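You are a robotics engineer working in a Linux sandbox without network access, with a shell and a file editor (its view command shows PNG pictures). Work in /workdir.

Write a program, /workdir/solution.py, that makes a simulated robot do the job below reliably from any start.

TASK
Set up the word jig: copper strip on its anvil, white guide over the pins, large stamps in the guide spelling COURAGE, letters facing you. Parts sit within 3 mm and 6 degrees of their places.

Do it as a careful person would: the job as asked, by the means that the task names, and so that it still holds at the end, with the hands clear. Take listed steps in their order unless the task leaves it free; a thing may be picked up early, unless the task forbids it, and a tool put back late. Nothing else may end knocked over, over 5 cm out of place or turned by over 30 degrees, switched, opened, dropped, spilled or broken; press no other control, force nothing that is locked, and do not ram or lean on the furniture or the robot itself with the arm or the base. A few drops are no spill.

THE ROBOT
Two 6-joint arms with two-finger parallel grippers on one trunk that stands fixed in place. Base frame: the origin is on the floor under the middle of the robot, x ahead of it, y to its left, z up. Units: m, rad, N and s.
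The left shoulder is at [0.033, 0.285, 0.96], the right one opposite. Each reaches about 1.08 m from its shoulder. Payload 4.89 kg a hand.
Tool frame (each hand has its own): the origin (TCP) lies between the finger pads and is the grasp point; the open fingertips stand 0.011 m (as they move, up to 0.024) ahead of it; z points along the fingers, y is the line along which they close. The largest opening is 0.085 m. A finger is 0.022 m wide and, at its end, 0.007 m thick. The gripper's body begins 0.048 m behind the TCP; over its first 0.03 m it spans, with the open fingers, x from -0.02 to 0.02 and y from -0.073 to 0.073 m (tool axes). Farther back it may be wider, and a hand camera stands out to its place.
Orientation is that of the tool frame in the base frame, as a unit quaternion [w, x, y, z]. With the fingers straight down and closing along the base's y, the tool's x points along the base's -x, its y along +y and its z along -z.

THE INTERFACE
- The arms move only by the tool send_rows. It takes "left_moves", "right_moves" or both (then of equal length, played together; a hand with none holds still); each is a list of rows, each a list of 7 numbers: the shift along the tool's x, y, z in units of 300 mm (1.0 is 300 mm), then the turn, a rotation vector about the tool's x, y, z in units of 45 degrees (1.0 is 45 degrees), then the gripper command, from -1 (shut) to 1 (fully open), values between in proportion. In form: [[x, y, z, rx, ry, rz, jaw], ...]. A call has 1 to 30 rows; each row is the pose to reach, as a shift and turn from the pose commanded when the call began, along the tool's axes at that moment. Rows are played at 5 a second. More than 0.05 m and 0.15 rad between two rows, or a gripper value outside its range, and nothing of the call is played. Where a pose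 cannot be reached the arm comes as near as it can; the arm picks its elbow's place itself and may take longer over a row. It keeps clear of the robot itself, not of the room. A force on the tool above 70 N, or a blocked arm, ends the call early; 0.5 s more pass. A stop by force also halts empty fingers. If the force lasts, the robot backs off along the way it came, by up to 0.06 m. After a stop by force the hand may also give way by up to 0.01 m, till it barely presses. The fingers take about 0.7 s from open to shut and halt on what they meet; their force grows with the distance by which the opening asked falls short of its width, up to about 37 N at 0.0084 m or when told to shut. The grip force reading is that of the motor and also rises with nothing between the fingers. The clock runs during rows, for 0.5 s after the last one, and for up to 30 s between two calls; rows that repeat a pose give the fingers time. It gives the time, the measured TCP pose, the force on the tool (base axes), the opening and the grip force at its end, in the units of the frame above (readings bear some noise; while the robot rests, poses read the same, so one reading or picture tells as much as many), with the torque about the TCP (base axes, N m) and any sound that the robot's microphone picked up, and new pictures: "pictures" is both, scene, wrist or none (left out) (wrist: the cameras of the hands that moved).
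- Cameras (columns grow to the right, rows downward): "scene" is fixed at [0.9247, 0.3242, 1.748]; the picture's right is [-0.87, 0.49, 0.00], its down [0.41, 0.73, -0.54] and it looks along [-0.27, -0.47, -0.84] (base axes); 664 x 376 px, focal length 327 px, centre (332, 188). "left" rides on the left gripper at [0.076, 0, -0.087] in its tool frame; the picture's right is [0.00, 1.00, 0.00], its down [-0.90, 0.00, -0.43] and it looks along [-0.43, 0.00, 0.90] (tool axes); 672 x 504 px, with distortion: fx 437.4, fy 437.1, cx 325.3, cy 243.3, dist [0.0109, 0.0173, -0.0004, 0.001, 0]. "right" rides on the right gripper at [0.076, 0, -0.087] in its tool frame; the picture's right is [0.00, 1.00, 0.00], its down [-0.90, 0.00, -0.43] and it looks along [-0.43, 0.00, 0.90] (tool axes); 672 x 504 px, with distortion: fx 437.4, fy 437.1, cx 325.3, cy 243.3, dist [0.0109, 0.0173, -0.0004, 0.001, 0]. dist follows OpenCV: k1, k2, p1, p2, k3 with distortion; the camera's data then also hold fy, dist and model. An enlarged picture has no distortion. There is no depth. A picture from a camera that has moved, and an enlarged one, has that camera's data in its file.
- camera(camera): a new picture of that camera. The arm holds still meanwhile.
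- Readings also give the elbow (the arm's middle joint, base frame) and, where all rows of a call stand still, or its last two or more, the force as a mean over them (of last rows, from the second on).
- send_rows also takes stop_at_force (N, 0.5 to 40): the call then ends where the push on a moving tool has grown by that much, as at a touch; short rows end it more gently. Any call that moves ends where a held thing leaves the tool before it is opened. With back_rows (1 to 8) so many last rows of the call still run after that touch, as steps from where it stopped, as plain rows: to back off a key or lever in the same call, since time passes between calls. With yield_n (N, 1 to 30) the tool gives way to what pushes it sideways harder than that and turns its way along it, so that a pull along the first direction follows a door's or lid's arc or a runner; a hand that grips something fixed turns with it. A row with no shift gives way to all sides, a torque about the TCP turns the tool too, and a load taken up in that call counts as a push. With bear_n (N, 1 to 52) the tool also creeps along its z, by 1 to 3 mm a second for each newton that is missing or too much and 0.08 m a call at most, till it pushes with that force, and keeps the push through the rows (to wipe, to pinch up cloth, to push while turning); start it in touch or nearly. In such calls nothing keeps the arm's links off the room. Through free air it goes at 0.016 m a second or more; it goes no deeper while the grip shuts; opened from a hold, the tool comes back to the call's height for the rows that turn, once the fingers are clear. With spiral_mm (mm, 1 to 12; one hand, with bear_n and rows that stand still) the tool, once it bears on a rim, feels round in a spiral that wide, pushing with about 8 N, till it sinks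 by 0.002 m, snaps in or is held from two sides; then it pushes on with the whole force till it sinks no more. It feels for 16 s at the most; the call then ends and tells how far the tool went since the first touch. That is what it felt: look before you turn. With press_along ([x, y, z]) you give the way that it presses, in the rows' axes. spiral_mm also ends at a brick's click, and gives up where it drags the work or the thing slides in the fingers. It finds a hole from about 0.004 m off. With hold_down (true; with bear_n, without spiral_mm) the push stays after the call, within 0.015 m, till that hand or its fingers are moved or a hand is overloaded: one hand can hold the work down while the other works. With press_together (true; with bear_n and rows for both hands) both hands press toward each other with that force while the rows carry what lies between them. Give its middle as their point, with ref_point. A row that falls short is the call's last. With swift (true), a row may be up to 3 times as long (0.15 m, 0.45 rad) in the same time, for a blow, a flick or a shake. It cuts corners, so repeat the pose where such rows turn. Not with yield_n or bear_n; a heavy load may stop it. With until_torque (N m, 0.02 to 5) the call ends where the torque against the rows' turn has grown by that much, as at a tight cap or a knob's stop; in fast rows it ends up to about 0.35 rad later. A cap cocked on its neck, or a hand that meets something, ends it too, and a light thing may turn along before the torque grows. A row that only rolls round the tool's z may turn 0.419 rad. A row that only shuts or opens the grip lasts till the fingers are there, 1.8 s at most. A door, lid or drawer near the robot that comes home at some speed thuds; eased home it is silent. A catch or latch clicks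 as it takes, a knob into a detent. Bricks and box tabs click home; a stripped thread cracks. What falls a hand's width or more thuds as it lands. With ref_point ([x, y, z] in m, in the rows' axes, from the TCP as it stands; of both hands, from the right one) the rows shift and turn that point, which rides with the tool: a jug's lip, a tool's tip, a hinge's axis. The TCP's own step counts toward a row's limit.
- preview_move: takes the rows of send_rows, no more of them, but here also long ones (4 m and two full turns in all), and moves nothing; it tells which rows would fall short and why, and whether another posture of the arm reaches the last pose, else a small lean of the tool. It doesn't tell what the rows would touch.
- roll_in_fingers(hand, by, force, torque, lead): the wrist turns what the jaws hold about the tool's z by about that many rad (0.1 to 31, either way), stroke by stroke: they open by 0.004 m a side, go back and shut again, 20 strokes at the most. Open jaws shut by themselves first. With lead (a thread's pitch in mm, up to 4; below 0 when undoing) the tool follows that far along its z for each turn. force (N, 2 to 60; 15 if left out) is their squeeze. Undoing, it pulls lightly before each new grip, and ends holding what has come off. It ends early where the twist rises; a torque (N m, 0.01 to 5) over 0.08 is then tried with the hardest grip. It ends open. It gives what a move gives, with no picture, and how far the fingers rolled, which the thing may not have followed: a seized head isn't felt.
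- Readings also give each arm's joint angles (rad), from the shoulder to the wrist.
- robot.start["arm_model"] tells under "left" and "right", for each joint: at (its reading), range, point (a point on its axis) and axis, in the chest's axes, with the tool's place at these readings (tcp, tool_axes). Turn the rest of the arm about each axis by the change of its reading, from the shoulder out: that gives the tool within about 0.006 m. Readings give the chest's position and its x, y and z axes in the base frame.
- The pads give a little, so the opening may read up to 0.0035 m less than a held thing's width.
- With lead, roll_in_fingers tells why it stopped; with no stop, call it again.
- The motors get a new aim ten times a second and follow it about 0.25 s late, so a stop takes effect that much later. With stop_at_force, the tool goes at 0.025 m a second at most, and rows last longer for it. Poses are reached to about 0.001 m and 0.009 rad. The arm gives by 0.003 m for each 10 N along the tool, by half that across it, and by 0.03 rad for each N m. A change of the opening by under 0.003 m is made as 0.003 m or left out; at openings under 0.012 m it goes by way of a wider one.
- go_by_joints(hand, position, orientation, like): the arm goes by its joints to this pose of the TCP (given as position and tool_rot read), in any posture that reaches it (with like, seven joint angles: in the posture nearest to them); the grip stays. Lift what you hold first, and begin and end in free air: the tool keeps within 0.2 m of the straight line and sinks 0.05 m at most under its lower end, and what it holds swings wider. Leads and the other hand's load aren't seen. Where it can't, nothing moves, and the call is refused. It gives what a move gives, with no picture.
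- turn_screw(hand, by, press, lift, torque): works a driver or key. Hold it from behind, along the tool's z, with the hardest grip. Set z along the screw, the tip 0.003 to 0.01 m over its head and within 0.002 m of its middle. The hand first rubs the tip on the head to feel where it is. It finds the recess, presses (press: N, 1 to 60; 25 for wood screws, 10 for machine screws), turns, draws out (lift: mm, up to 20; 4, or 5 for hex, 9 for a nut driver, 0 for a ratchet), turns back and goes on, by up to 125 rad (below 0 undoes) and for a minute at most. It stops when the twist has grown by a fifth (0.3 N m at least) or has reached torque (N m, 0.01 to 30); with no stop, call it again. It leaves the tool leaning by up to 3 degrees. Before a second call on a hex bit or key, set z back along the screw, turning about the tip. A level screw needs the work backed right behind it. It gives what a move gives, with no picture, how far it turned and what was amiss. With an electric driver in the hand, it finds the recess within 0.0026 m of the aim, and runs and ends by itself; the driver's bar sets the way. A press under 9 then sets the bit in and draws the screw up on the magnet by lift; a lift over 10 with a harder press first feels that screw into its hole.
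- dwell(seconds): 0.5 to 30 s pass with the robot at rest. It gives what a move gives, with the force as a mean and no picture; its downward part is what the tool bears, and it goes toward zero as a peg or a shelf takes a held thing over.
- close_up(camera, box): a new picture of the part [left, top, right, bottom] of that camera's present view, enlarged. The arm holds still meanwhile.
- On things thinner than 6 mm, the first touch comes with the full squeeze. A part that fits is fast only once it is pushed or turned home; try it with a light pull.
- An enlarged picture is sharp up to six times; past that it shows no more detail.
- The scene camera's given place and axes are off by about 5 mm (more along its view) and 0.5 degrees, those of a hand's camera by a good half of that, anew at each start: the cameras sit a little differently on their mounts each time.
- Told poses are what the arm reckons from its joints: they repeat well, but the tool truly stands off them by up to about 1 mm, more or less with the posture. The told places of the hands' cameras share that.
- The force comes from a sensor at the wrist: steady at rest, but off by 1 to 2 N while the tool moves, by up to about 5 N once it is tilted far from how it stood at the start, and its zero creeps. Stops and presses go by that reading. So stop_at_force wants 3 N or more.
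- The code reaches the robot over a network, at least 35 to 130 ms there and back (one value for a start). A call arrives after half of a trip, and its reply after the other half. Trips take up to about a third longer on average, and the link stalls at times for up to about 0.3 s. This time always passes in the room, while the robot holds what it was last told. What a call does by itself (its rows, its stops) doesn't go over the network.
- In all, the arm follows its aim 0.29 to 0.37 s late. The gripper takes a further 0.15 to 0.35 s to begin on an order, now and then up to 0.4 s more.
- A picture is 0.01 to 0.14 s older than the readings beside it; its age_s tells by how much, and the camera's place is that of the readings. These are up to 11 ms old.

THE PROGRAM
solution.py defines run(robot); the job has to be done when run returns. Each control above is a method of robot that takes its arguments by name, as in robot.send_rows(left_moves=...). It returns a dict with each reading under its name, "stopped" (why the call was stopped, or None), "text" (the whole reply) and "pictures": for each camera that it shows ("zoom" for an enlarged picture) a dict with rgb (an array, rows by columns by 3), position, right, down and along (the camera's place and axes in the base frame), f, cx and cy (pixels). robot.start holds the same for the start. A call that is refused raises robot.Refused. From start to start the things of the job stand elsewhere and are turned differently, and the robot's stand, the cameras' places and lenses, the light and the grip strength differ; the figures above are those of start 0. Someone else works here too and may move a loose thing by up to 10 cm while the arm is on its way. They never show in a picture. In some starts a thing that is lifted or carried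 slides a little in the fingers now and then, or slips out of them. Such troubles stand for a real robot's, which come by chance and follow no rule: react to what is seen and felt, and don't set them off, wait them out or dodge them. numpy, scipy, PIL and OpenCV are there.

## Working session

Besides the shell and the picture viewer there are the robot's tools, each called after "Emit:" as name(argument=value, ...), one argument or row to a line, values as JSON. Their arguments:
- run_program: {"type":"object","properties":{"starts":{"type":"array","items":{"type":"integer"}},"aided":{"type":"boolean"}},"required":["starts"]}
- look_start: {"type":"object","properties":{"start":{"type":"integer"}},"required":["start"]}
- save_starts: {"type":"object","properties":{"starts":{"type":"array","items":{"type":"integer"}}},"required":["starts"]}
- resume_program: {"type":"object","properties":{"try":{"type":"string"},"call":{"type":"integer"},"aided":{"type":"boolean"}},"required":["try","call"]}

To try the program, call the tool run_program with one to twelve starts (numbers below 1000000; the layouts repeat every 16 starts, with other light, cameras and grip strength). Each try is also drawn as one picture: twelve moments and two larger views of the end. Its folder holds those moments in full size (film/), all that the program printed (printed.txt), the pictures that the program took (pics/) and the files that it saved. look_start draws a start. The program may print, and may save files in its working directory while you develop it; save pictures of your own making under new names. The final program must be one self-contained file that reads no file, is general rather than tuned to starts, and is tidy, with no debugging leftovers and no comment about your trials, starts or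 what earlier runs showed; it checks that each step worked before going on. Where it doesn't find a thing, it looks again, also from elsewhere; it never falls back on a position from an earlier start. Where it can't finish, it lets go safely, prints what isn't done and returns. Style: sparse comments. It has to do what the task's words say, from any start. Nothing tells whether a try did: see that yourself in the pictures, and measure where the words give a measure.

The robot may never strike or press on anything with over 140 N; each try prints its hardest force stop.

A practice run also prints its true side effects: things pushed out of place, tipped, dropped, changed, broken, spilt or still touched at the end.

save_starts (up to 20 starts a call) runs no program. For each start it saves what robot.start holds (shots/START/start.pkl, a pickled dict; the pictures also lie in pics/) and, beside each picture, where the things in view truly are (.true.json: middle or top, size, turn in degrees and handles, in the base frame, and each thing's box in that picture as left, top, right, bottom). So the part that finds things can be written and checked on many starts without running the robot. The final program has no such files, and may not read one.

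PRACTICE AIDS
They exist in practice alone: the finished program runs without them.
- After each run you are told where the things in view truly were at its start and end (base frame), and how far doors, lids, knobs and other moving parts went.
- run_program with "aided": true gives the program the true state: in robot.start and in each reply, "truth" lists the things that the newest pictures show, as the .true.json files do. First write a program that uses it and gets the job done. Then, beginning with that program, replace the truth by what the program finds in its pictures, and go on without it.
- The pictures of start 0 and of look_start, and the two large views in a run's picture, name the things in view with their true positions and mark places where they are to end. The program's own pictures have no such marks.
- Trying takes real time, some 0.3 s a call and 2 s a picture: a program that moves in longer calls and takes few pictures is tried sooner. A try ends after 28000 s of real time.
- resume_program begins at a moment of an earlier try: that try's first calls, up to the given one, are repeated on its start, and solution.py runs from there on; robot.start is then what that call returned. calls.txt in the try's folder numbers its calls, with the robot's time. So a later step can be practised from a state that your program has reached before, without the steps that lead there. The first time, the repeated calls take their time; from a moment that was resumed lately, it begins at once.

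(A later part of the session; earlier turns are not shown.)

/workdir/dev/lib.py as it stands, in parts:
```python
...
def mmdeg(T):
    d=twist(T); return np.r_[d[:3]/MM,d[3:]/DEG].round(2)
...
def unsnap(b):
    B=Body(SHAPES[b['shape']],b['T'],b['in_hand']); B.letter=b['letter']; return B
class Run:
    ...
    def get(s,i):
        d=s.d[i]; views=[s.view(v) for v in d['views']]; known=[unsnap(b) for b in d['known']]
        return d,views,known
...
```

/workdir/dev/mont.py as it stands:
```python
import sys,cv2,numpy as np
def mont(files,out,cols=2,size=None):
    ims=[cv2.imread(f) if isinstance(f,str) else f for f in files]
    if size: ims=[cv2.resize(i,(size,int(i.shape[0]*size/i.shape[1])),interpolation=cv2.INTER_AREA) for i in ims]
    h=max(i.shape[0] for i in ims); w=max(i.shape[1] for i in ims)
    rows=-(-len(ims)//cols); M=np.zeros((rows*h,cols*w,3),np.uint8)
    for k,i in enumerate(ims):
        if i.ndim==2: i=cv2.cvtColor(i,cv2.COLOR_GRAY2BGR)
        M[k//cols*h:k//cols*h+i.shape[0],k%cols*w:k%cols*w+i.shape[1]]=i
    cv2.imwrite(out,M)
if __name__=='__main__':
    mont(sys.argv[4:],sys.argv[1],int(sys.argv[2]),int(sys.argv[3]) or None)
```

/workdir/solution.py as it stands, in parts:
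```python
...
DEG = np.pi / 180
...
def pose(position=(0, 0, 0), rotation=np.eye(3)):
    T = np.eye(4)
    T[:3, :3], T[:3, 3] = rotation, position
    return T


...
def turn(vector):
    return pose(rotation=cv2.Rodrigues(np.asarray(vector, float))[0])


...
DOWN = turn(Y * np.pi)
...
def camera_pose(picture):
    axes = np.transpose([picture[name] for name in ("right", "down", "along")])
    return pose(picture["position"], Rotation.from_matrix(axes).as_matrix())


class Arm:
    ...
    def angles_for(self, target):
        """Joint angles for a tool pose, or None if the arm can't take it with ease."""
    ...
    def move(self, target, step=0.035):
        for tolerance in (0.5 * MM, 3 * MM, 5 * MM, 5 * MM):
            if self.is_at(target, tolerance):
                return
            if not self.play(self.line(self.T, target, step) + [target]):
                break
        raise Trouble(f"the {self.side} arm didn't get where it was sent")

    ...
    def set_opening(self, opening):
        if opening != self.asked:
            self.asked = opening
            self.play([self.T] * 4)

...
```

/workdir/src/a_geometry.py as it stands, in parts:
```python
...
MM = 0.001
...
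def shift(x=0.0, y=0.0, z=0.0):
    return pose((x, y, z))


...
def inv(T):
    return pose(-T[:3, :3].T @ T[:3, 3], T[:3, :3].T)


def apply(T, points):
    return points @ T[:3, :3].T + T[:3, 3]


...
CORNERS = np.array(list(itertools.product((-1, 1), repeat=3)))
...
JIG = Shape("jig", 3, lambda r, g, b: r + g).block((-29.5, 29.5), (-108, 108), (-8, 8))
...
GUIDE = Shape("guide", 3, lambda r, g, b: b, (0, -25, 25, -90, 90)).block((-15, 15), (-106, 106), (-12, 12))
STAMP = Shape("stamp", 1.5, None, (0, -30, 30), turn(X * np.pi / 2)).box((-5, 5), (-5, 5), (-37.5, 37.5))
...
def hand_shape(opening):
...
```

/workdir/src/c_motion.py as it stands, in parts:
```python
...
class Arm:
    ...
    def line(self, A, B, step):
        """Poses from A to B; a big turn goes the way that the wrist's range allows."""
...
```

```bash
cd /workdir && cat dev/build.sh && cat dev/harness.py 2>/dev/null; ls dev; cat dev/lib.py; cat dev/rec.sh; ls runs | tail -20; ls
```

```text
#!/bin/bash
# build.sh [final | inject-expression]
cd /workdir; cat src/[a-d]_*.py > solution.py
if [ "$1" != final ]; then python - "$1" <<'P'
import sys
open('solution.py','a').write(open('dev/harness.py').read().replace('__INJECT__',sys.argv[1] or 'None'))
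P
fi
python -m py_compile solution.py && wc -l solution.py


# ======== DEV HARNESS
import pickle, time as _time, traceback
def drops(**p):
    def f(seed, n, part):
        rng = np.random.default_rng([seed, n]); j = _S['job']; here = [a for a in j.arms if a.held][0].T @ part.T
        seat = j.own_seat(part.letter) if part.letter else j.jig.T
        length = np.abs(seat - here)[:2, 3].sum() + {STAMP: 0.085, STRIP: 0.07, GUIDE: 0.08}[part.shape]
        if j.setbacks == 0 and rng.random() < p.get(part.shape.name, 0): return rng.uniform(0.03, length)
    return f
INJECT = __INJECT__
_S = dict(truth=[], time=0.0, pics=0, dumps=[], job=None, lifts=0, calls=0)
_LOG = open('log.txt', 'w')
np.set_printoptions(suppress=True, linewidth=200, precision=1, legacy='1.25')
def log(*a): print(f"[{_S['time']:.0f} c{_S['calls']} p{_S['pics']}]", *a, file=_LOG, flush=True)
_NAMES = {'strip': ('copper strip',), 'guide': ('stamp guide',), 'stamp': ('large letter stamp', 'spare letter stamp'), 'jig': ('word jig',)}
def _err(shape, T):
    c = [o for o in _S['truth'] if o['name'] in _NAMES.get(shape.name, ())]
    d = twist(T); mine = f"{(d[:3]/MM).round(0)} r{(d[3:]/DEG).round(0)}"
    if not c: return mine
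    o = min(c, key=lambda o: np.linalg.norm(T[:3, 3] - o['centre']))
    return f"{mine} err{((T[:3,3]-o['centre'])/MM).round(1)} true yaw {o['yaw']} tilt {o['tilt']}"
class _Robot:
    def __init__(s, r): s._r = r; s.start = r.start; s.Refused = r.Refused
    def __getattr__(s, n):
        f = getattr(s._r, n)
        def g(**k):
            r = f(**k); _S['calls'] += 1
            _S['time'] = r.get('time', _S['time'])
            if r.get('pictures'):
                _S['pics'] += 1
                if 'truth' in r: _S['truth'] = r['truth']; _S['recent'] = (_S.get('recent', []) + [r['truth']])[-6:]
            if r.get('stopped') and 'as was asked' not in r['stopped']: log('STOPPED', r['stopped'])
            if n == 'send_rows' and ('short' in r['text'] or 'reach' in r['text']): log('TEXT', [l[:200] for l in r['text'].split('\n') if 'short' in l or 'reach' in l])
            return r
        return g
def _snap(b): return dict(shape=b.shape.name, T=b.T.copy(), in_hand=b.in_hand, letter=b.letter)
def _vsnap(v): return dict(pic=getattr(v, 'pic', None), T=v.T.copy(), told=v.told, mount=v.mount.T.copy(), opening=getattr(v, 'opening', None), f=v.f, centre=v.centre)
def _dump(tag, views, body, **k):
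    j = _S['job']; _S['dumps'].append(dict(tag=tag, views=[_vsnap(v) for v in views], body=body, known=[_snap(b) for b in j.fixed + j.parts], truth=_S['truth'], recent=_S.get('recent'), calls=_S['calls'], **k))
def _wrap(cls, name):
    def deco(f):
        old = getattr(cls, name); setattr(cls, name, lambda *a, **k: f(old, *a, **k))
    return deco
@_wrap(Arm, 'view')
def _(old, arm, *a):
    v = old(arm, *a); v.pic = _S['pics']; v.opening = arm.opening; return v
@_wrap(Job, 'find_bench')
def _(old, j):
    _S['job'] = j; v = old(j)
    log('bench', _err(JIG, j.jig.T @ shift(z=0.0255)), 'support', round(support(v, j.board, [j.jig]), 2), round(support(v, j.jig, [j.board]), 2), [(twist(inv(a.told_mount) @ a.mount.T) / np.repeat([MM, DEG], 3)) for a in j.arms]); return v
@_wrap(Job, 'confirm')
def _(old, j, views, part):
    _S['reads'] = []; b = _snap(part); n = sum(len(v.visible_edges(part, j.known(part))) for v in views); s0 = support(views, part, j.known(part)); r = old(j, views, part)
    _dump('confirm', views, b, after=_snap(part))
    log(' confirm', part.shape.name, part.letter or '', r, f"n{n} s{s0:.2f}>{support(views, part, j.known(part)):.2f}", 'moved', (twist(inv(b['T']) @ part.T) / np.repeat([MM, DEG], 3)), _err(part.shape, part.T), *_S['reads']); return r
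@_wrap(Job, 'inspect')
def _(old, j, seats):
    _S['reads'] = []; old(j, seats)
    log('inspect', ' '.join(_S['reads']), '=>', [(s.letter, round(twist(inv(t) @ s.T)[5] / DEG), round(offset(s, t) / MM, 1)) if s else None for s, t in ((j.stamp_in(t), t) for t in seats)])
_read = read_stamp
def read_stamp(views, stamp, others):
    tops = [(i, p) for i, p in filter(None, [patch(v, stamp, others, 37.5 * Z, -Y, -X, 44) for v in views]) if p > 14]
    m = sorted(((np.average([cv2.matchTemplate(i, g, cv2.TM_CCOEFF_NORMED).max() for i, _ in tops], weights=[p * p for _, p in tops]), k[0]) for k, g in GLYPHS.items()), reverse=True) if tops else [(0, '-')]
    s = support(views, stamp, others); b = _snap(stamp); r = _read(views, stamp, others); _dump('read', views, b, after=_snap(stamp), score=m[0][0])
    _S.setdefault('reads', []).append(f"{m[0][1]}:{m[0][0]:.2f}/s{s:.2f}"); return r
@_wrap(Job, 'examine')
def _(old, j, part):
    _S['reads'] = []; T = part.T; r = old(j, part)
    log(' examine', part.shape.name, part.letter or '', r, ' '.join(_S['reads']), 'from', (T[:3, 3] / MM).round(), 'to', _err(part.shape, part.T), 'axis', (part.T[:3, 2 if part.shape is STAMP else 1] * 100).round()); return r
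@_wrap(Job, 'find')
def _(old, j, shape, views, middle, span):
    _dump('find', views, None, shape=shape.name, middle=middle, span=span); t = _time.time(); r = old(j, shape, views, middle, span)
    r or log('find', shape.name, r, f"{_time.time()-t:.0f}s"); return r
_best, _locate = best_fit, locate
def best_fit(*a, **k):
    _S['score'] = _best(*a, **k); return _S['score']
def locate(views, body, others, loose):
    b = _snap(body); r = _locate(views, body, others, loose)
    if loose[0] < 4 * MM: _dump('close', views, b, after=_snap(body), score=r); _S.setdefault('reads', []).append(f'fit{r:.2f}')
    return r
@_wrap(Job, 'plan')
def _(old, j, part, goals, limit=np.inf):
    t = _time.time(); r = old(j, part, goals, limit)
    if limit == HANDY: return r
    if r:
        arm, g, goal = r; T = part.T @ g.T
        log('plan', part.shape.name, part.letter or '', arm.side, f"cost {g.cost:.1f}/{getattr(j, 'last_cost', 0):.1f} open {g.opening/MM:.0f} depth {np.linalg.norm(g.approach)/MM-12:.0f} z", (T[:3, 2] * 100).round(), 'cam', (T[:3, 0] * 100).round(), 'tip', (inv(part.T) @ T @ shift(z=fingertip(g.width)))[:3, 3] / MM, 'goal', (goal[:3, 3] / MM).round(), f"{_time.time()-t:.1f}s")
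    else: log('plan', part.shape.name, 'none', f"{_time.time()-t:.1f}s")
    return r
@_wrap(Job, 'refit_held')
def _(old, j, arm):
    b = _snap(arm.held); v = old(j, arm); _dump('held', [v], b, after=_snap(arm.held), tool=arm.T)
    log(' held', arm.held.shape.name, f"s{_S['score']:.2f} w{arm.opening/MM:.1f} moved", twist(inv(b['T']) @ arm.held.T) / np.repeat([MM, DEG], 3), _err(arm.held.shape, arm.T @ arm.held.T)); return v
@_wrap(Arm, 'feel')
def _(old, arm, target, force):
    r = old(arm, target, force)
    if not r: log('  felt', force, 'short by', (arm.T - target)[:3, 3] / MM)
    return r
@_wrap(Job, 'pick')
def _(old, j, arm, part, grip):
    r = old(j, arm, part, grip)
    if r:
        _S['lifts'] += 1; _S['dist'] = 0
        _S['drop_at'] = INJECT(_S['seed'], _S['lifts'], part) if INJECT else None
    return r
@_wrap(Arm, 'play')
def _(old, arm, poses, **k):
    if arm.held and _S.get('drop_at') is not None:
        last = arm.T
        for i, T in enumerate(poses):
            _S['dist'] += gap(last, T)[0]; last = T
            if _S['dist'] > _S['drop_at']:
                _S['drop_at'] = None; log('INJECTED DROP', arm.held.shape.name)
                if i: old(arm, poses[:i], **k)
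                held, arm.held = arm.held, None
                if held.shape is STAMP:
                    a = np.random.default_rng([_S['seed'], _S['calls']]).uniform(0, 2 * np.pi); R = turn(np.array([np.cos(a), np.sin(a), 0]) * 0.11)
                    poses = [shift(*T[:3, 3]) @ R @ shift(*-T[:3, 3]) @ T for T in poses]; old(arm, poses[i:i + 1] * 2)
                arm.asked = arm.opening + 0.006; old(arm, poses[i:i + 1] + [poses[min(i + 1, len(poses) - 1)]] * 3); arm.asked = 0; old(arm, [arm.T] * 4); arm.held = held
                return old(arm, [arm.T])
    return old(arm, poses, **k)
@_wrap(Job, 'empty_hands')
def _(old, j):
    old(j)
    if j.setbacks > 3: j.setbacks = 99
@_wrap(Job, 'candidates')
def _(old, j, shape, *a):
    r = old(j, shape, *a); tr = [o['centre'] for t in _S.get('recent', []) for o in t if o['name'] in _NAMES[shape.name]] or [[9, 9, 9]]
    log('candidates', shape.name, *[f"{s:.2f}@{np.linalg.norm(np.array(tr) - p.T[:3, 3], axis=1).min() / MM:.0f}" for s, p in r[:4]]); return r
@_wrap(Arm, 'play')
def _(old, arm, poses, **k):
    r = old(arm, poses, **k)
    if r and not k and not arm.is_at(poses[-1], 7 * MM): log('  lag', arm.side, len(poses), 'rows', np.round(np.array(gap(arm.T, poses[-1])) / (MM, DEG), 1), (arm.T[:3, 3] / MM).round())
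    return r
_run = run
def run(robot):
    _S['truth'] = robot.start.get('truth', []); _S['seed'] = int(robot.start['pictures']['left']['rgb'].astype(np.int64).sum() % 100000); t = _time.time()
    import builtins
    globals()['print'] = lambda *a, **k: (builtins.print(*a, **k), k or builtins.print(f"[{_S['time']:.0f} c{_S['calls']}] >>>", *a, file=_LOG, flush=True))
    try: _run(_Robot(robot))
    except Exception: print(traceback.format_exc()[-900:])
    finally:
        log('end', f"{_time.time()-t:.0f}s real, cpu {_time.process_time():.0f}"); pickle.dump(_S['dumps'], open('dumps.pkl', 'wb'))
ba.py
base.py
build.sh
collect.py
harness.py
lib.py
meas1.py
mont.py
reach.py
rec.sh
show.py
sub.py
t1.py
t10.py
t11.py
t12.py
t13.py
t14.py
t15.py
t16.py
t17.py
t18.py
t19.py
t2.py
t20.py
t21.py
t22.py
t23.py
t24.py
t3.py
t4.py
t5.py
t6.py
t7.py
t8.py
t9.py
tri.py
v7.py
import sys,glob,pickle,json,time
sys.path.insert(0,'/workdir/dev')
from mont import mont
for _f in sorted(glob.glob('/workdir/src/[a-d]_*.py')): exec(compile(open(_f).read(),_f,'exec'))
np.set_printoptions(suppress=True,linewidth=200,precision=2,legacy="1.25")
def cam_pose(p): return pose(p['position'],Rotation.from_matrix(np.array([p['right'],p['down'],p['along']]).T).as_matrix())
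def overlay(view,bodies,others=(),scale=1,text=None,box=None):
    im=view.rgb.astype(np.uint8)[...,::-1].copy()
    if scale!=1: im=cv2.resize(im,None,fx=scale,fy=scale,interpolation=cv2.INTER_CUBIC)
    for b in bodies:
        s=view.visible_edges(b,[*bodies,*others])
        if not len(s): continue
        T=view.from_body(b); px=(view.project(apply(T,s[:,0]))+0.5)*scale-0.5; ok=view.match_edges(T,s,0.5*MM)[3]
        for (u,v),o in zip(px,ok): cv2.circle(im,(int(u*16),int(v*16)),12,(0,255,0) if o>0.4 else (0,0,255),-1,cv2.LINE_AA,4)
    if box: im=im[box[1]*scale:box[3]*scale,box[0]*scale:box[2]*scale].copy()
    if text: cv2.putText(im,text,(5,20),0,0.6,(255,0,255),2)
    return im
def mmdeg(T):
    d=twist(T); return np.r_[d[:3]/MM,d[3:]/DEG].round(2)
def load7(s):
    out=[o for o in pickle.load(open(f'/workdir/runs/007_start{s}/out.pkl','rb')) if o['tag']!='test']
    mounts={}; views=[]
    for o in out:
        o['pic']['rgb']=cv2.imdecode(o['pic']['rgb'],1)
        T=pose(o['p'],o['R']); told=inv(T)@cam_pose(o['pic'])
        m=mounts.setdefault(o['side'],Frame(told)); m.told=getattr(m,'told',told)
        v=View(o['pic'],cam_pose(o['pic'])@inv(m.told),m,Body(hand_shape(o['w']),in_hand=True)); v.tag=o['tag']; v.side=o['side']; v.truth=o['truth']; views.append(v)
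    return views,mounts
def truth_of(truth,name):
    return [o for o in truth if o['name']==name]
def bench(J):
    x,y=J[:2]
    return [Body(BOARD,shift(x+0.04,y,0.8045)),Body(JIG,shift(x,y,0.817))]
SHAPES={s.name:s for s in (BOARD,JIG,STRIP,GUIDE,STAMP)}
def unsnap(b):
    B=Body(SHAPES[b['shape']],b['T'],b['in_hand']); B.letter=b['letter']; return B
class Run:
    def __init__(s,name):
        s.dir=glob.glob(f'/workdir/runs/{name}')[0]; s.d=pickle.load(open(s.dir+'/dumps.pkl','rb'))
        s.files=sorted((f for f in glob.glob(s.dir+'/pics/*.png') if not f.split('/')[-1].startswith('000')),key=lambda f:int(f.split('/')[-1].split('_')[0]))
    def view(s,v):
        rgb=cv2.imread(s.files[v['pic']-1])[...,::-1]
        V=View(dict(rgb=rgb,f=v['f'],cx=v['centre'][0],cy=v['centre'][1]),v['T'],Frame(v['mount']),Body(hand_shape(v['opening']),in_hand=True)); V.told=v['told']; V.pic=v['pic']; V.opening=v['opening']; return V
    def get(s,i):
        d=s.d[i]; views=[s.view(v) for v in d['views']]; known=[unsnap(b) for b in d['known']]
        return d,views,known
def job_from(known):
    j=Job.__new__(Job); j.fixed=[b for b in known if b.shape in (BOARD,JIG)]; j.board,j.jig=j.fixed; j.parts=[b for b in known if b not in j.fixed]
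    j.table=Body(TABLE,shift(*j.board.T[:3,3])); j.setbacks=0; j.chance=np.random.default_rng(0); return j
NAMES = {'strip': ('copper strip',), 'guide': ('stamp guide',), 'stamp': ('large letter stamp', 'spare letter stamp')}
def terr(truth,shape,T):
    c=[np.linalg.norm(T[:3,3]-o['centre'])/MM for o in truth if o['name'] in NAMES[shape.name]]
    return min(c) if c else -1
#!/bin/bash
# recovery lines of a run
for f in "$@"; do echo "== $f"; awk '/Setback|INJECT/{on=1} on||/felt 8 short by.* (1[5-9]|[2-9][0-9])\.[0-9]?\]|lag|False|end /{print} /confirm stamp .* True .*(87[4-8])\.\]/{on=0}' /workdir/runs/$f/log.txt | grep -v -E "confirm (guide|strip) +True.*moved \[ ?-?0\.|inspect|STOPPED stopped in row" | sed -E 's/^\[[0-9]+ (c[0-9]+) p[0-9]+\]/\1/; s/moved \[0\. 0\. 0\. 0\. 0\. 0\.\] //; s/\. +/ /g; s/\.\]/]/g; s/ +/ /g; s/\[ /[/g; s/true yaw/y/' | cut -c1-190; done
009_start4
009_start5
010_start17
010_start19
010_start22
010_start23
010_start30
010_start31
011_start23
011_start30
012_start33
012_start34
012_start35
012_start38
013_start39
013_start40
013_start41
013_start42
013_start43
013_start44
__pycache__
dev
pics
runs
shots
solution.py
src
start0
tmp
```

```bash
cd /workdir && cat runs/013_start39/log.txt | sed -n '1,200p' | cut -c1-260 | tail -75
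```

```text
[31 c17 p5] bench [795. 100. 842.] r[ 0. -0. -0.] err[ 0.3 -0.  -0.3] true yaw -90.0 tilt 0 support 0.7 0.7 [array([ 5.7, -2.6, -1.6, -0. , -0.3,  0. ]), array([-3.1, -1. ,  6.8,  0.2,  0.1,  0. ])]
[31 c17 p5] candidates guide 0.55@1 0.33@36 0.27@62 0.18@113
[64 c25 p9]  examine guide  True fit0.78 from [895. 100. 820.] to [895. 100. 821.] r[ 0. -0.  0.] err[0.4 0.2 0.3] true yaw -90.0 tilt 0 axis [ -0. 100.   0.]
[64 c25 p9] candidates strip 0.72@236 0.65@1 0.37@222 0.35@207
[92 c33 p13]  examine strip  False fit0.91 from [819. 126. 822.] to [819. 106. 822.] r[ 1. -3.  0.] err[ 28.9 214.2  -0.2] true yaw -90.0 tilt 0 axis [ -0. 100.   1.]
[108 c44 p17]  examine strip  True fit0.93 from [ 790. -108.  821.] to [ 790. -108.  822.] r[-0.  1.  0.] err[ 0.2  0.1 -0.2] true yaw -90.0 tilt 0 axis [ -0. 100.  -0.]
[116 c50 p21] inspect U:0.96/s0.86 R:0.96/s0.84 O:0.96/s0.84 R:0.68/s0.79 => [('U', 0, 0.0), ('R', 0, 0.0), ('O', 0, 0.0), (None, 0, 0.0)]
[131 c60 p25] inspect G:0.94/s0.89 E:0.95/s0.87 C:0.93/s0.86 A:0.92/s0.82 => [('G', 0, 0.0), ('E', 0, 0.0), ('C', 0, 0.0), ('A', 0, 0.0)]
[131 c60 p25] plan strip  left cost 2.9/4.3 open 31 depth 7 z [ -1. -17. -98.] cam [ -0.  98. -17.] tip [ 0.  -0.  -4.1] goal [795. 100. 837.] 0.4s
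[139 c63 p26]  confirm strip  True n174 s0.83>0.89 moved [ 0.1  0.2 -0.4  0.2 -0.2  0.1] [ 790. -108.  821.] r[0. 1. 0.] err[ 0.3  0.3 -0.5] true yaw -90.0 tilt 0
[152 c71 p27]  held strip s0.68 w12.9 moved [ 0.2  0.6  2.9  1.4 -0.  -0.1] [745. 101. 856.] r[ 2. -0. -0.] err[0.9 0.8 1.9] true yaw -90.0 tilt 0
[155 c73 p27]   felt 8 short by [ 0.  -0.3  5.1]
[172 c84 p31]  confirm strip  True n348 s0.81>0.89 moved [-0.2 -0.7 -0.1  0.1  1.2  0.2] [795.  99. 837.] r[0. 1. 0.] err[ 0.2  0.3 -0.9] true yaw -90.0 tilt 0
[172 c84 p31] plan guide  left cost 0.6/1.1 open 48 depth 18 z [  1. -34. -94.] cam [  0.  94. -34.] tip [-0.  -0.  -2.2] goal [795. 100. 856.] 0.7s
[176 c87 p32]  confirm guide  True n258 s0.76>0.76 moved [0. 0. 0. 0. 0. 0.] [895. 100. 821.] r[ 0. -0.  0.] err[0.4 0.2 0.3] true yaw -90.0 tilt 0
[185 c93 p33]  held guide s0.77 w30.0 moved [ 0.1 -0.8 -0.2  0.   0.2  0.3] [845.  98. 896.] r[0. 0. 0.] err[ 0.  -0.8 -0. ] true yaw -89.0 tilt 0
[185 c93 p33]  confirm strip  True n146 s0.87>0.87 moved [0. 0. 0. 0. 0. 0.] [795.  99. 837.] r[0. 1. 0.] err[ 0.2  0.3 -0.9] true yaw -90.0 tilt 0
[190 c95 p33]   felt 8 short by [-0.1 -0.4  4.2]
[195 c98 p34]  confirm guide  True n250 s0.77>0.77 moved [0. 0. 0. 0. 0. 0.] [795. 100. 856.] r[ 0. -0. -0.] err[ 0.3 -0.  -0.8] true yaw -90.0 tilt 0
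[195 c98 p34] plan stamp C left cost 0.8/1.0 open 28 depth 18 z [  -0.   -0. -100.] cam [ -0. 100.  -0.] tip [ 0.  -0.  19.5] goal [795. 154. 876.] 0.6s
[200 c102 p35]  confirm stamp C True n117 s0.66>0.66 moved [0. 0. 0. 0. 0. 0.] [880. 324. 846.] r[-0.  0.  0.] err[ 0.3  0.1 -0.3] true yaw -90.0 tilt 0 C:0.98/s0.72
[212 c109 p36]  held stamp s0.70 w10.1 moved [ 0.1 -0.5  1.2 -0.2  0.1 -0. ] [845. 152. 916.] r[-0.  0.  0.] err[-1.  -0.9  0.3] true yaw -90.0 tilt 0
[218 c111 p36]   felt 8 short by [0.1 0.1 3.3]
[222 c114 p37]  confirm stamp C True n107 s0.68>0.68 moved [0. 0. 0. 0. 0. 0.] [795. 154. 876.] r[ 0. -0. -0.] err[-0.7 -0.  -0.3] true yaw -90.0 tilt 0 C:0.97/s0.73
[222 c114 p37] plan stamp O right cost 1.1/2.0 open 28 depth 18 z [ -0.  50. -87.] cam [  0. -87. -50.] tip [ 0. -0. 25.] goal [795. 136. 876.] 0.9s
[234 c119 p38]  confirm stamp O True n95 s0.41>0.41 moved [0. 0. 0. 0. 0. 0.] [881. -92. 846.] r[-0.  0.  0.] err[ 0.5  0.1 -0.3] true yaw -90.0 tilt 0 O:0.88/s0.75
[250 c127 p39]  held stamp s0.61 w10.1 moved [0.2 1.1 0.1 0.8 0.  0. ] [794. 138. 922.] r[ 1. -0. -0.] err[-1.   1.7 -0.3] true yaw -90.0 tilt 0
[265 c134 p40]  confirm stamp O True n108 s0.60>0.60 moved [0. 0. 0. 0. 0. 0.] [795. 136. 876.] r[ 0. -0. -0.] err[ 0.3 -0.  -0.3] true yaw -90.0 tilt 0 O:0.85/s0.73
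[265 c134 p40] plan stamp U right cost 1.1/1.8 open 28 depth 18 z [ -0.  50. -87.] cam [  0. -87. -50.] tip [ 0.  0. 25.] goal [795. 118. 876.] 0.6s
[271 c138 p41]  confirm stamp U True n118 s0.56>0.56 moved [0. 0. 0. 0. 0. 0.] [ 881. -156.  846.] r[-0.  0.  0.] err[ 0.6  0.1 -0.3] true yaw -90.0 tilt 0 U:0.91/s0.71
[284 c145 p42]  held stamp s0.68 w10.1 moved [ 0.2 -0.  -0.2 -0.3 -0.   0. ] [846. 118. 915.] r[-0.  0. -0.] err[-0.4  0.5 -0.5] true yaw -90.0 tilt 0
[286 c146 p42] INJECTED DROP stamp
[292 c151] >>> Setback: the stamp slipped out of the fingers.
[323 c169 p46]  confirm guide  True n1284 s0.72>0.75 moved [ 0.2 -0.1  0.2  0.  -0.3  0. ] [796. 100. 856.] r[ 0. -0.  0.] err[-0.5 -0.2 -0.5] true yaw -90.0 tilt 0
[323 c169 p46]  confirm strip  True n0 s0.00>0.00 moved [0. 0. 0. 0. 0. 0.] [795.  99. 837.] r[0. 1. 0.] err[ 0.2  0.3 -0.9] true yaw -90.0 tilt 0
[335 c178 p50] inspect C:0.95/s0.81 O:0.97/s0.80 E:0.24/s0.20 A:0.30/s0.03 E:0.27/s0.02 E:0.35/s0.06 E:0.21/s0.12 => [('C', 0, 0.0), ('O', 0, 0.0), None, None, None, None, None]
[335 c178 p50] candidates stamp 0.45@1 0.17@33 0.15@20 0.14@26
[367 c195 p58]  examine stamp U True fit0.73 U:0.97/s0.76 from [842. 140. 814.] to [841. 140. 814.] r[-76.  65.  75.] err[-0.1  0.6 -0.5] true yaw 8.0 tilt 90 axis [-14.  99.  -0.]
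[367 c195 p58] plan stamp none 4.1s
[367 c195 p58] plan stamp U left cost 2.1/4.0 open 85 depth 7 z [   2.   -0. -100.] cam [99. 14.  2.] tip [ 2.  -6.8 -0. ] goal [890. 100. 813.] 5.2s
[410 c200 p59]  confirm stamp U True n194 s0.60>0.77 moved [ 0.2 -0.3  0.2 -0.8  0.8  0.7] [841. 140. 813.] r[-77.  65.  75.] err[ 0.2  0.8 -0.7] true yaw 8.0 tilt 90 -:0.00/s0.77
[414 c202 p59]   felt 8 short by [ 0.3 -0.2  4.3]
[414 c202] >>> Setback: something is in the way of the fingers at the stamp.
[434 c213 p62]  confirm guide  True n966 s0.74>0.74 moved [0. 0. 0. 0. 0. 0.] [796. 100. 856.] r[ 0. -0.  0.] err[-0.5 -0.2 -0.5] true yaw -90.0 tilt 0
[434 c213 p62]  confirm strip  True n0 s0.00>0.00 moved [0. 0. 0. 0. 0. 0.] [795.  99. 837.] r[0. 1. 0.] err[ 0.2  0.3 -0.9] true yaw -90.0 tilt 0
[434 c213 p62]  confirm stamp U True n580 s0.47>0.58 moved [-0.2  0.2  0.3  0.7 -1.5 -1.3] [841. 140. 814.] r[-76.  64.  75.] err[-0.1  1.1 -0.5] true yaw 8.0 tilt 90 -:0.00/s0.58
[444 c221 p66] inspect G:0.93/s0.88 E:0.94/s0.86 E:0.40/s0.08 A:0.93/s0.85 => [('G', 0, 0.0), ('E', 0, 0.0), None, ('A', 0, 0.0)]
[453 c229 p70] inspect C:0.96/s0.81 O:0.96/s0.79 E:0.20/s0.20 E:0.27/s0.02 E:0.26/s0.04 E:0.27/s0.07 R:0.27/s0.14 => [('C', 0, 0.0), ('O', 0, 0.0), None, None, None, None, None]
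[453 c229 p70] plan stamp none 4.1s
[453 c229 p70] plan stamp U left cost 2.1/5.6 open 85 depth 7 z [   2.    1. -100.] cam [99. 15.  3.] tip [ 2.  -6.8  0. ] goal [890. 100. 813.] 5.5s
[493 c233 p71]  confirm stamp U True n194 s0.57>0.77 moved [-0.  -0.4 -0.3 -0.4  1.1  1. ] [841. 140. 814.] r[-76.  65.  75.] err[ 0.3  0.9 -0.4] true yaw 8.0 tilt 90 -:0.00/s0.77
[496 c235 p71]   felt 8 short by [-1.1 -0.1  3.5]
[496 c235] >>> Setback: something is in the way of the fingers at the stamp.
[522 c249 p75]  confirm guide  True n1223 s0.74>0.74 moved [0. 0. 0. 0. 0. 0.] [796. 100. 856.] r[ 0. -0.  0.] err[-0.5 -0.2 -0.5] true yaw -90.0 tilt 0
[522 c249 p75]  confirm strip  True n0 s0.00>0.00 moved [0. 0. 0. 0. 0. 0.] [795.  99. 837.] r[0. 1. 0.] err[ 0.2  0.3 -0.9] true yaw -90.0 tilt 0
[522 c249 p75]  confirm stamp U True n796 s0.47>0.62 moved [-0.2  0.1  0.3  0.6 -1.1 -5.3] [841. 140. 814.] r[-77.  60.  71.] err[ 0.2  1.2 -0.2] true yaw 8.0 tilt 90 -:0.00/s0.62
[532 c257 p79] inspect G:0.93/s0.88 E:0.93/s0.86 E:0.43/s0.05 A:0.93/s0.85 => [('G', 0, 0.0), ('E', 0, 0.0), None, ('A', 0, 0.0)]
[542 c265 p83] inspect C:0.96/s0.82 O:0.96/s0.78 E:0.23/s0.19 A:0.23/s0.02 R:0.27/s0.04 E:0.29/s0.06 E:0.17/s0.12 => [('C', 0, 0.0), ('O', 0, 0.0), None, None, None, None, None]
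[542 c265 p83] plan stamp none 3.6s
[542 c265 p83] plan stamp U left cost 2.2/4.2 open 85 depth 9 z [  -8.   -0. -100.] cam [99. 14. -7.] tip [ 2.1 -4.5  0. ] goal [790. 300. 813.] 5.2s
[582 c269 p84]  confirm stamp U True n194 s0.53>0.70 moved [ 0.  -0.4 -0.3 -0.2  0.8  2.9] [842. 140. 814.] r[-77.  63.  73.] err[ 0.7  1.  -0.2] true yaw 8.0 tilt 90 -:0.00/s0.70
[602 c278 p85]  held stamp s0.69 w74.8 moved [ 0.2  0.6  0.2 -0.3 -0.3  2. ] [846. 299. 896.] r[ 69.  68. -68.] err[ 0.4  0.2 -0.6] true yaw -180.0 tilt 89
[611 c283 p86]  confirm stamp U True n194 s0.77>0.77 moved [0. 0. 0. 0. 0. 0.] [790. 300. 813.] r[ 69.  69. -69.] err[ 0.4  0.1 -0.8] true yaw 180.0 tilt 90 -:0.00/s0.77
[611 c283 p86] plan stamp U left cost 2.8/4.9 open 28 depth 7 z [ -0.  62. -79.] cam [-0. 79. 62.] tip [-4.8  0.   0. ] goal [880. 324. 846.] 4.2s
[622 c287 p87]  confirm stamp U True n128 s0.52>0.72 moved [-0.3 -0.5  0.1  0.6  0.4  0. ] [790. 300. 813.] r[ 70.  69. -69.] err[-0.2  0.  -0.5] true yaw 180.0 tilt 90 -:0.00/s0.72
[625 c289 p87]   felt 8 short by [-0.  -1.   4.1]
[625 c289] >>> Setback: something is in the way of the fingers at the stamp.
[635 c294] >>> Not in place: U, R, A, G, E.
[635 c294 p87] end 793s real, cpu 285
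```

```bash
cd /workdir && cat runs/013_start41/log.txt | cut -c1-260 | tail -45; ls runs/013_start41 runs/013_start41/film
```

```text
[28 c15 p5] bench [695. -50. 842.] r[-0. -0.  0.] err[ 0.3 -0.3 -0.4] true yaw -90.0 tilt 0 support 0.68 0.7 [array([-1.2, -1.7,  0.9,  0.1, -0.2, -0. ]), array([-0.8, -1.7,  5. ,  0.3,  0. ,  0.4])]
[28 c15 p5] candidates guide 0.55@1 0.35@48 0.32@36 0.22@69
[66 c25 p9]  examine guide  True fit0.84 from [795. -50. 820.] to [795. -50. 821.] r[-0.  0.  0.] err[ 0.3 -0.5  0.1] true yaw -90.0 tilt 0 axis [ -0. 100.  -0.]
[66 c25 p9] candidates strip 0.70@214 0.66@1 0.44@227 0.35@196
[93 c33 p13]  examine strip  False fit0.90 from [719. -46. 822.] to [720. -11. 819.] r[ -0. -30.   0.] err[ 29.9 247.2  -2.5] true yaw -90.0 tilt 0 axis [ -0. 100.  -0.]
[104 c41 p17]  examine strip  True fit0.93 from [ 690. -258.  821.] to [ 690. -258.  822.] r[0. 1. 0.] err[ 0.1 -0.1 -0.4] true yaw -90.0 tilt 0 axis [ -0. 100.   0.]
[115 c49 p21] inspect U:0.94/s0.86 R:0.96/s0.85 O:0.96/s0.83 R:0.66/s0.81 => [('U', 0, 0.0), ('R', 0, 0.0), ('O', 0, 0.0), (None, 0, 0.0)]
[128 c59 p25] inspect G:0.91/s0.89 E:0.93/s0.87 C:0.91/s0.86 A:0.90/s0.82 => [('G', 0, 0.0), ('E', 0, 0.0), ('C', 0, 0.0), ('A', 0, 0.0)]
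[128 c59 p25] plan strip  right cost 2.9/3.8 open 31 depth 7 z [ -2. -17. -98.] cam [  0. -98.  17.] tip [ 0.   0.  -4.1] goal [695. -50. 837.] 0.6s
[140 c64 p26]  confirm strip  True n174 s0.82>0.88 moved [ 0.2 -0.5 -0.1  0.2 -0.3 -0. ] [ 690. -259.  821.] r[ 0.  1. -0.] err[ 0.3 -0.6 -0.5] true yaw -90.0 tilt 0
[148 c69 p26] STOPPED stopped in row 4 (right hand): the held thing left the tool; the commanded pose is now the measured one
[148 c69] >>> Setback: the strip slipped out of the fingers.
[176 c85 p30]  confirm guide  True n628 s0.70>0.77 moved [-0.   0.1 -0.4  0.1 -0.9  0. ] [795. -50. 821.] r[ 0. -1.  0.] err[ 0.3 -0.4 -0.3] true yaw -90.0 tilt 0
[176 c85 p30] candidates strip 0.67@2 0.47@83 0.21@69 0.20@60
[200 c93 p34]  examine strip  True fit0.93 from [ 647. -258.  808.] to [ 646. -258.  809.] r[ 0.  1. -0.] err[-0.6  0.  -0.7] true yaw -90.0 tilt 0 axis [  0. 100.   1.]
[200 c93 p34] plan strip  right cost 5.0/7.3 open 31 depth 2 z [  -2.    1. -100.] cam [  0. 100.   1.] tip [ -0.  -12.9  -1. ] goal [695. -50. 837.] 0.5s
[210 c97 p35]  confirm strip  True n159 s0.66>0.90 moved [ 0.4  0.4  0.2 -0.6 -0.2 -0.1] [ 647. -258.  810.] r[-0.  1. -0.] err[-0.2  0.4 -0.5] true yaw -90.0 tilt 0
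[215 c100] >>> Setback: the fingers didn't close on the strip.
[238 c114 p39]  confirm guide  True n548 s0.79>0.79 moved [0. 0. 0. 0. 0. 0.] [795. -50. 821.] r[ 0. -1.  0.] err[ 0.3 -0.4 -0.3] true yaw -90.0 tilt 0
[238 c114 p39]  confirm strip  True n696 s0.18>0.90 moved [ 3.  -0.4 -0.7  0.4 -1.7 -0.4] [ 650. -258.  809.] r[ 0. -1. -1.] err[ 0.8 -0.1 -1.2] true yaw -91.0 tilt 0
[238 c114 p39] plan strip none 0.6s
[238 c114] >>> Setback: there is no way to take the strip.
[258 c124 p42]  confirm guide  True n521 s0.77>0.77 moved [0. 0. 0. 0. 0. 0.] [795. -50. 821.] r[ 0. -1.  0.] err[ 0.3 -0.4 -0.3] true yaw -90.0 tilt 0
[258 c124 p42]  confirm strip  True n522 s0.88>0.88 moved [0. 0. 0. 0. 0. 0.] [ 650. -258.  809.] r[ 0. -1. -1.] err[ 0.8 -0.1 -1.2] true yaw -91.0 tilt 0
[270 c133 p46] inspect U:0.95/s0.86 R:0.96/s0.85 O:0.96/s0.84 R:0.66/s0.82 => [('U', 0, 0.0), ('R', 0, 0.0), ('O', 0, 0.0), (None, 0, 0.0)]
[270 c133 p46] plan strip none 0.5s
[270 c133] >>> Setback: there is no way to take the strip.
[277 c137] >>> Not in place: the strip, the guide, C, O, U, R, A, G, E.
[277 c137 p46] end 318s real, cpu 61
runs/013_start41:
calls.txt
dumps.pkl
film
film.png
log.txt
pics
printed.txt
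solution.py

runs/013_start41/film:
00_0s.png
01_10s.png
02_25s.png
03_64s.png
04_92s.png
05_109s.png
06_127s.png
07_153s.png
08_170s.png
09_218s.png
10_248s.png
11_277s.png
```

```bash
cd /workdir && sed -n '198,204p;232,236p;266,271p;285,291p' runs/013_start39/calls.txt | cut -c1-250; ls runs/013_start39/film; cat > dev/t25.py <<'E'
exec(open('/workdir/dev/lib.py').read())
R=Run('013_start39')
for i,d in enumerate(R.d):
    if d['tag']=='confirm' and d['calls'] in (200,233,269,287):
        _,views,known=R.get(i); v=views[0]; print(d['calls'],mmdeg(v.T))
        part=unsnap(d['after'])
        z=v.T[:3,2]
        # tool at stop
        dep={200:7,233:7,269:9,287:7}[d['calls']]; short={200:4.3,233:3.5,269:0,287:4.1}[d['calls']]
        T=shift(z=-(dep+12-short)*MM)@v.T
        for b in known:
            if b.shape in (STAMP,GUIDE,JIG):
                for c,h in b.shape.boxes:
                    P=apply(inv(T)@b.T,c+CORNERS*h)/MM
                    P=P[(np.abs(P[:,0])<70)&(np.abs(P[:,1])<75)&(P[:,2]<-45)]
                    if len(P): print('  ',b.shape.name,b.letter,P.round(0).tolist())
E
python dev/t25.py
```

```text
198 408.0 s send_rows
199 410.2 s send_rows
200 410.3 s close_up
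201 411.6 s send_rows
202 413.5 s send_rows
203 415.8 s send_rows
204 420.5 s send_rows
232 492.9 s send_rows
233 493.0 s close_up
234 494.2 s send_rows
235 496.2 s send_rows
236 498.5 s send_rows
266 576.4 s send_rows
267 579.7 s send_rows
268 581.7 s send_rows
269 581.8 s close_up
270 583.0 s send_rows
271 585.0 s send_rows
285 620.8 s send_rows
286 622.3 s send_rows
287 622.3 s close_up
288 623.5 s send_rows
289 625.4 s send_rows
290 626.4 s send_rows
291 627.5 s send_rows
00_0s.png
01_21s.png
02_63s.png
03_101s.png
04_130s.png
05_166s.png
06_195s.png
07_247s.png
08_308s.png
09_425s.png
10_513s.png
11_635s.png
200 [847.93 140.71 844.5  179.44  12.75   1.55]
   jig None [[-48.0, -57.0, -46.0], [-47.0, -65.0, -46.0], [-40.0, -56.0, -46.0], [-39.0, -63.0, -46.0]]
   stamp C [[-54.0, -16.0, -84.0], [-53.0, -26.0, -84.0], [-44.0, -15.0, -84.0], [-43.0, -24.0, -84.0]]
   stamp O [[-57.0, 2.0, -84.0], [-55.0, -8.0, -84.0], [-47.0, 3.0, -84.0], [-45.0, -7.0, -84.0]]
233 [ 847.32  140.82  845.07 -178.9   -13.26   -3.26]
   jig None [[-46.0, -57.0, -47.0], [-45.0, -65.0, -47.0], [-38.0, -56.0, -47.0], [-37.0, -64.0, -47.0]]
   stamp C [[-52.0, -17.0, -86.0], [-50.0, -27.0, -85.0], [-42.0, -15.0, -85.0], [-41.0, -25.0, -85.0]]
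   stamp O [[-55.0, 1.0, -86.0], [-53.0, -9.0, -86.0], [-45.0, 2.0, -85.0], [-43.0, -8.0, -85.0]]
269 [ 845.16  141.3   847.73 -179.44  -12.66    6.12]
   jig None [[-42.0, -55.0, -45.0], [-41.0, -63.0, -46.0]]
   stamp C [[-59.0, -16.0, -83.0], [-57.0, -25.0, -83.0], [-49.0, -14.0, -83.0], [-47.0, -24.0, -83.0]]
   stamp O [[-61.0, 2.0, -83.0], [-60.0, -8.0, -83.0], [-51.0, 4.0, -83.0], [-50.0, -6.0, -83.0]]
287 [ 790.39  284.6   855.58 -105.52 -105.49  -36.35]
   jig None [[-63.0, -3.0, -54.0], [-63.0, 13.0, -53.0]]
   jig None [[-53.0, 1.0, -85.0], [-66.0, 1.0, -56.0], [-47.0, 1.0, -80.0], [-53.0, 9.0, -85.0], [-66.0, 9.0, -56.0], [-47.0, 9.0, -80.0]]
   guide None [[-60.0, -10.0, -51.0], [-45.0, -10.0, -70.0], [-60.0, 20.0, -51.0], [-45.0, 20.0, -70.0]]
   stamp C [[-63.0, 0.0, -141.0], [-55.0, 0.0, -134.0], [-63.0, 10.0, -141.0], [-55.0, 10.0, -134.0]]
   stamp O [[-69.0, 0.0, -146.0], [-69.0, 10.0, -145.0]]
```

View /workdir/runs/013_start39/film/09_425s.png

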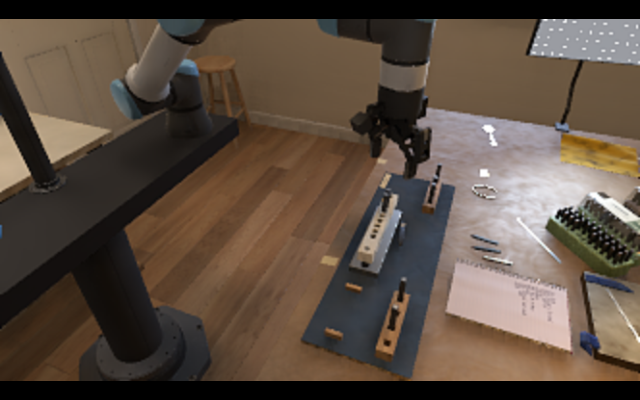

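```bash
cd /workdir && cp solution.py tmp/solution_013.py && cat src/[a-c]_*.py > solution.py && cat >> solution.py <<'E'

import pickle
def run(robot):
    right, left = Arm(robot, "right"), Arm(robot, "left")
    out = []
    eye = camera_pose(robot.start["pictures"]["scene"])
    # left hand stands still, right hand's camera looks at it from the side
    P = np.array([0.6, 0.12, 1.1])
    for yaw, opening in ((0, 0.085), (-90, 0.085), (0, 0.028), (90, 0.028), (45, 0.028)):
        left.move(shift(*P) @ turn(Z * yaw * DEG) @ DOWN); left.set_opening(opening)
        C = P + (0, -0.33, 0.09)
        cam = pose(C, np.transpose([X, -Z, Y]))
        T = cam @ inv(right.told_mount)
        if right.angles_for(T) is None: print('no ik')
        right.move(T)
        pic = robot.close_up(camera="right", box=[100., 30., 572., 474.])["pictures"]["zoom"]
        out.append(dict(pic=pic, T=left.T, opening=left.opening))
    pickle.dump(out, open('out.pkl', 'wb'))
E
```

```text
(no output)
```

Emit:
run_program(
  starts=[0],
)

```text
start 0: the program ran to its end; ended at 23 s after 13 calls; force stops 0; side effects: none; picture: runs/014_start0/film.png
truly, at the start (base frame, m): copper strip middle [0.79, -0.258, 0.822], turned -90.0 degrees; stamp guide middle [0.891, -0.084, 0.821], turned 111.0 degrees; large letter stamp middle [0.88, 0.174, 0.846], turned -90.0 degrees; large letter stamp middle [0.88, -0.242, 0.846], turned -90.0 degrees; large letter stamp middle [0.88, -0.306, 0.846], turned -90.0 degrees; large letter stamp middle [0.88, -0.274, 0.846], turned -90.0 degrees; large letter stamp middle [0.88, 0.206, 0.846], turned -90.0 degrees; large letter stamp middle [0.88, 0.11, 0.846], turned -90.0 degrees; large letter stamp middle [0.88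, 0.142, 0.846], turned -90.0 degrees; word jig middle [0.795, -0.05, 0.842], turned -90.0 degrees
truly, at the end (base frame, m): copper strip middle [0.79, -0.258, 0.822], turned -90.0 degrees; stamp guide middle [0.891, -0.084, 0.821], turned 111.0 degrees; large letter stamp middle [0.88, 0.174, 0.846], turned -90.0 degrees; large letter stamp middle [0.88, -0.242, 0.846], turned -90.0 degrees; large letter stamp middle [0.88, -0.306, 0.846], turned -90.0 degrees; large letter stamp middle [0.88, -0.274, 0.846], turned -90.0 degrees; large letter stamp middle [0.88, 0.206, 0.846], turned -90.0 degrees; large letter stamp middle [0.88, 0.11, 0.846], turned -90.0 degrees; large letter stamp middle [0.88, 0.142, 0.846], turned -90.0 degrees; word jig middle [0.795, -0.05, 0.842], turned -90.0 degrees; blue work board middle [0.835, -0.05, 0.815], turned -90.0 degrees; spare letter stamp middle [0.88, -0.21, 0.846], turned -90.0 degrees
```

```bash
cd /workdir && cat runs/014_start0/printed.txt | head; cat > dev/t26.py <<'E'
exec(open('/workdir/dev/lib.py').read())
out=pickle.load(open('/workdir/runs/014_start0/out.pkl','rb'))
ims=[]
for o in out:
    p=o['pic']; im=np.ascontiguousarray(p['rgb'][...,::-1]); C=inv(camera_pose(p))@o['T']
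    im=np.uint8(255*(im/255.)**0.6)
    for c,h in hand_shape(o['opening']).boxes:
        P=apply(C,c+CORNERS*h); px=p['f']*P[:,:2]/P[:,2:]+(p['cx'],p['cy'])
        for i in range(8):
            for j in range(i):
                if (CORNERS[i]!=CORNERS[j]).sum()==1: cv2.line(im,tuple(np.int32(px[i])),tuple(np.int32(px[j])),(0,255,0),1)
    ims.append(im)
cv2.imwrite('tmp/hand.png',np.hstack([ims[0],ims[1]])); cv2.imwrite('tmp/hand2.png',np.hstack([ims[2],ims[3]]))
print(ims[0].shape)
E
python dev/t26.py
```

```text
(506, 672, 3)
```

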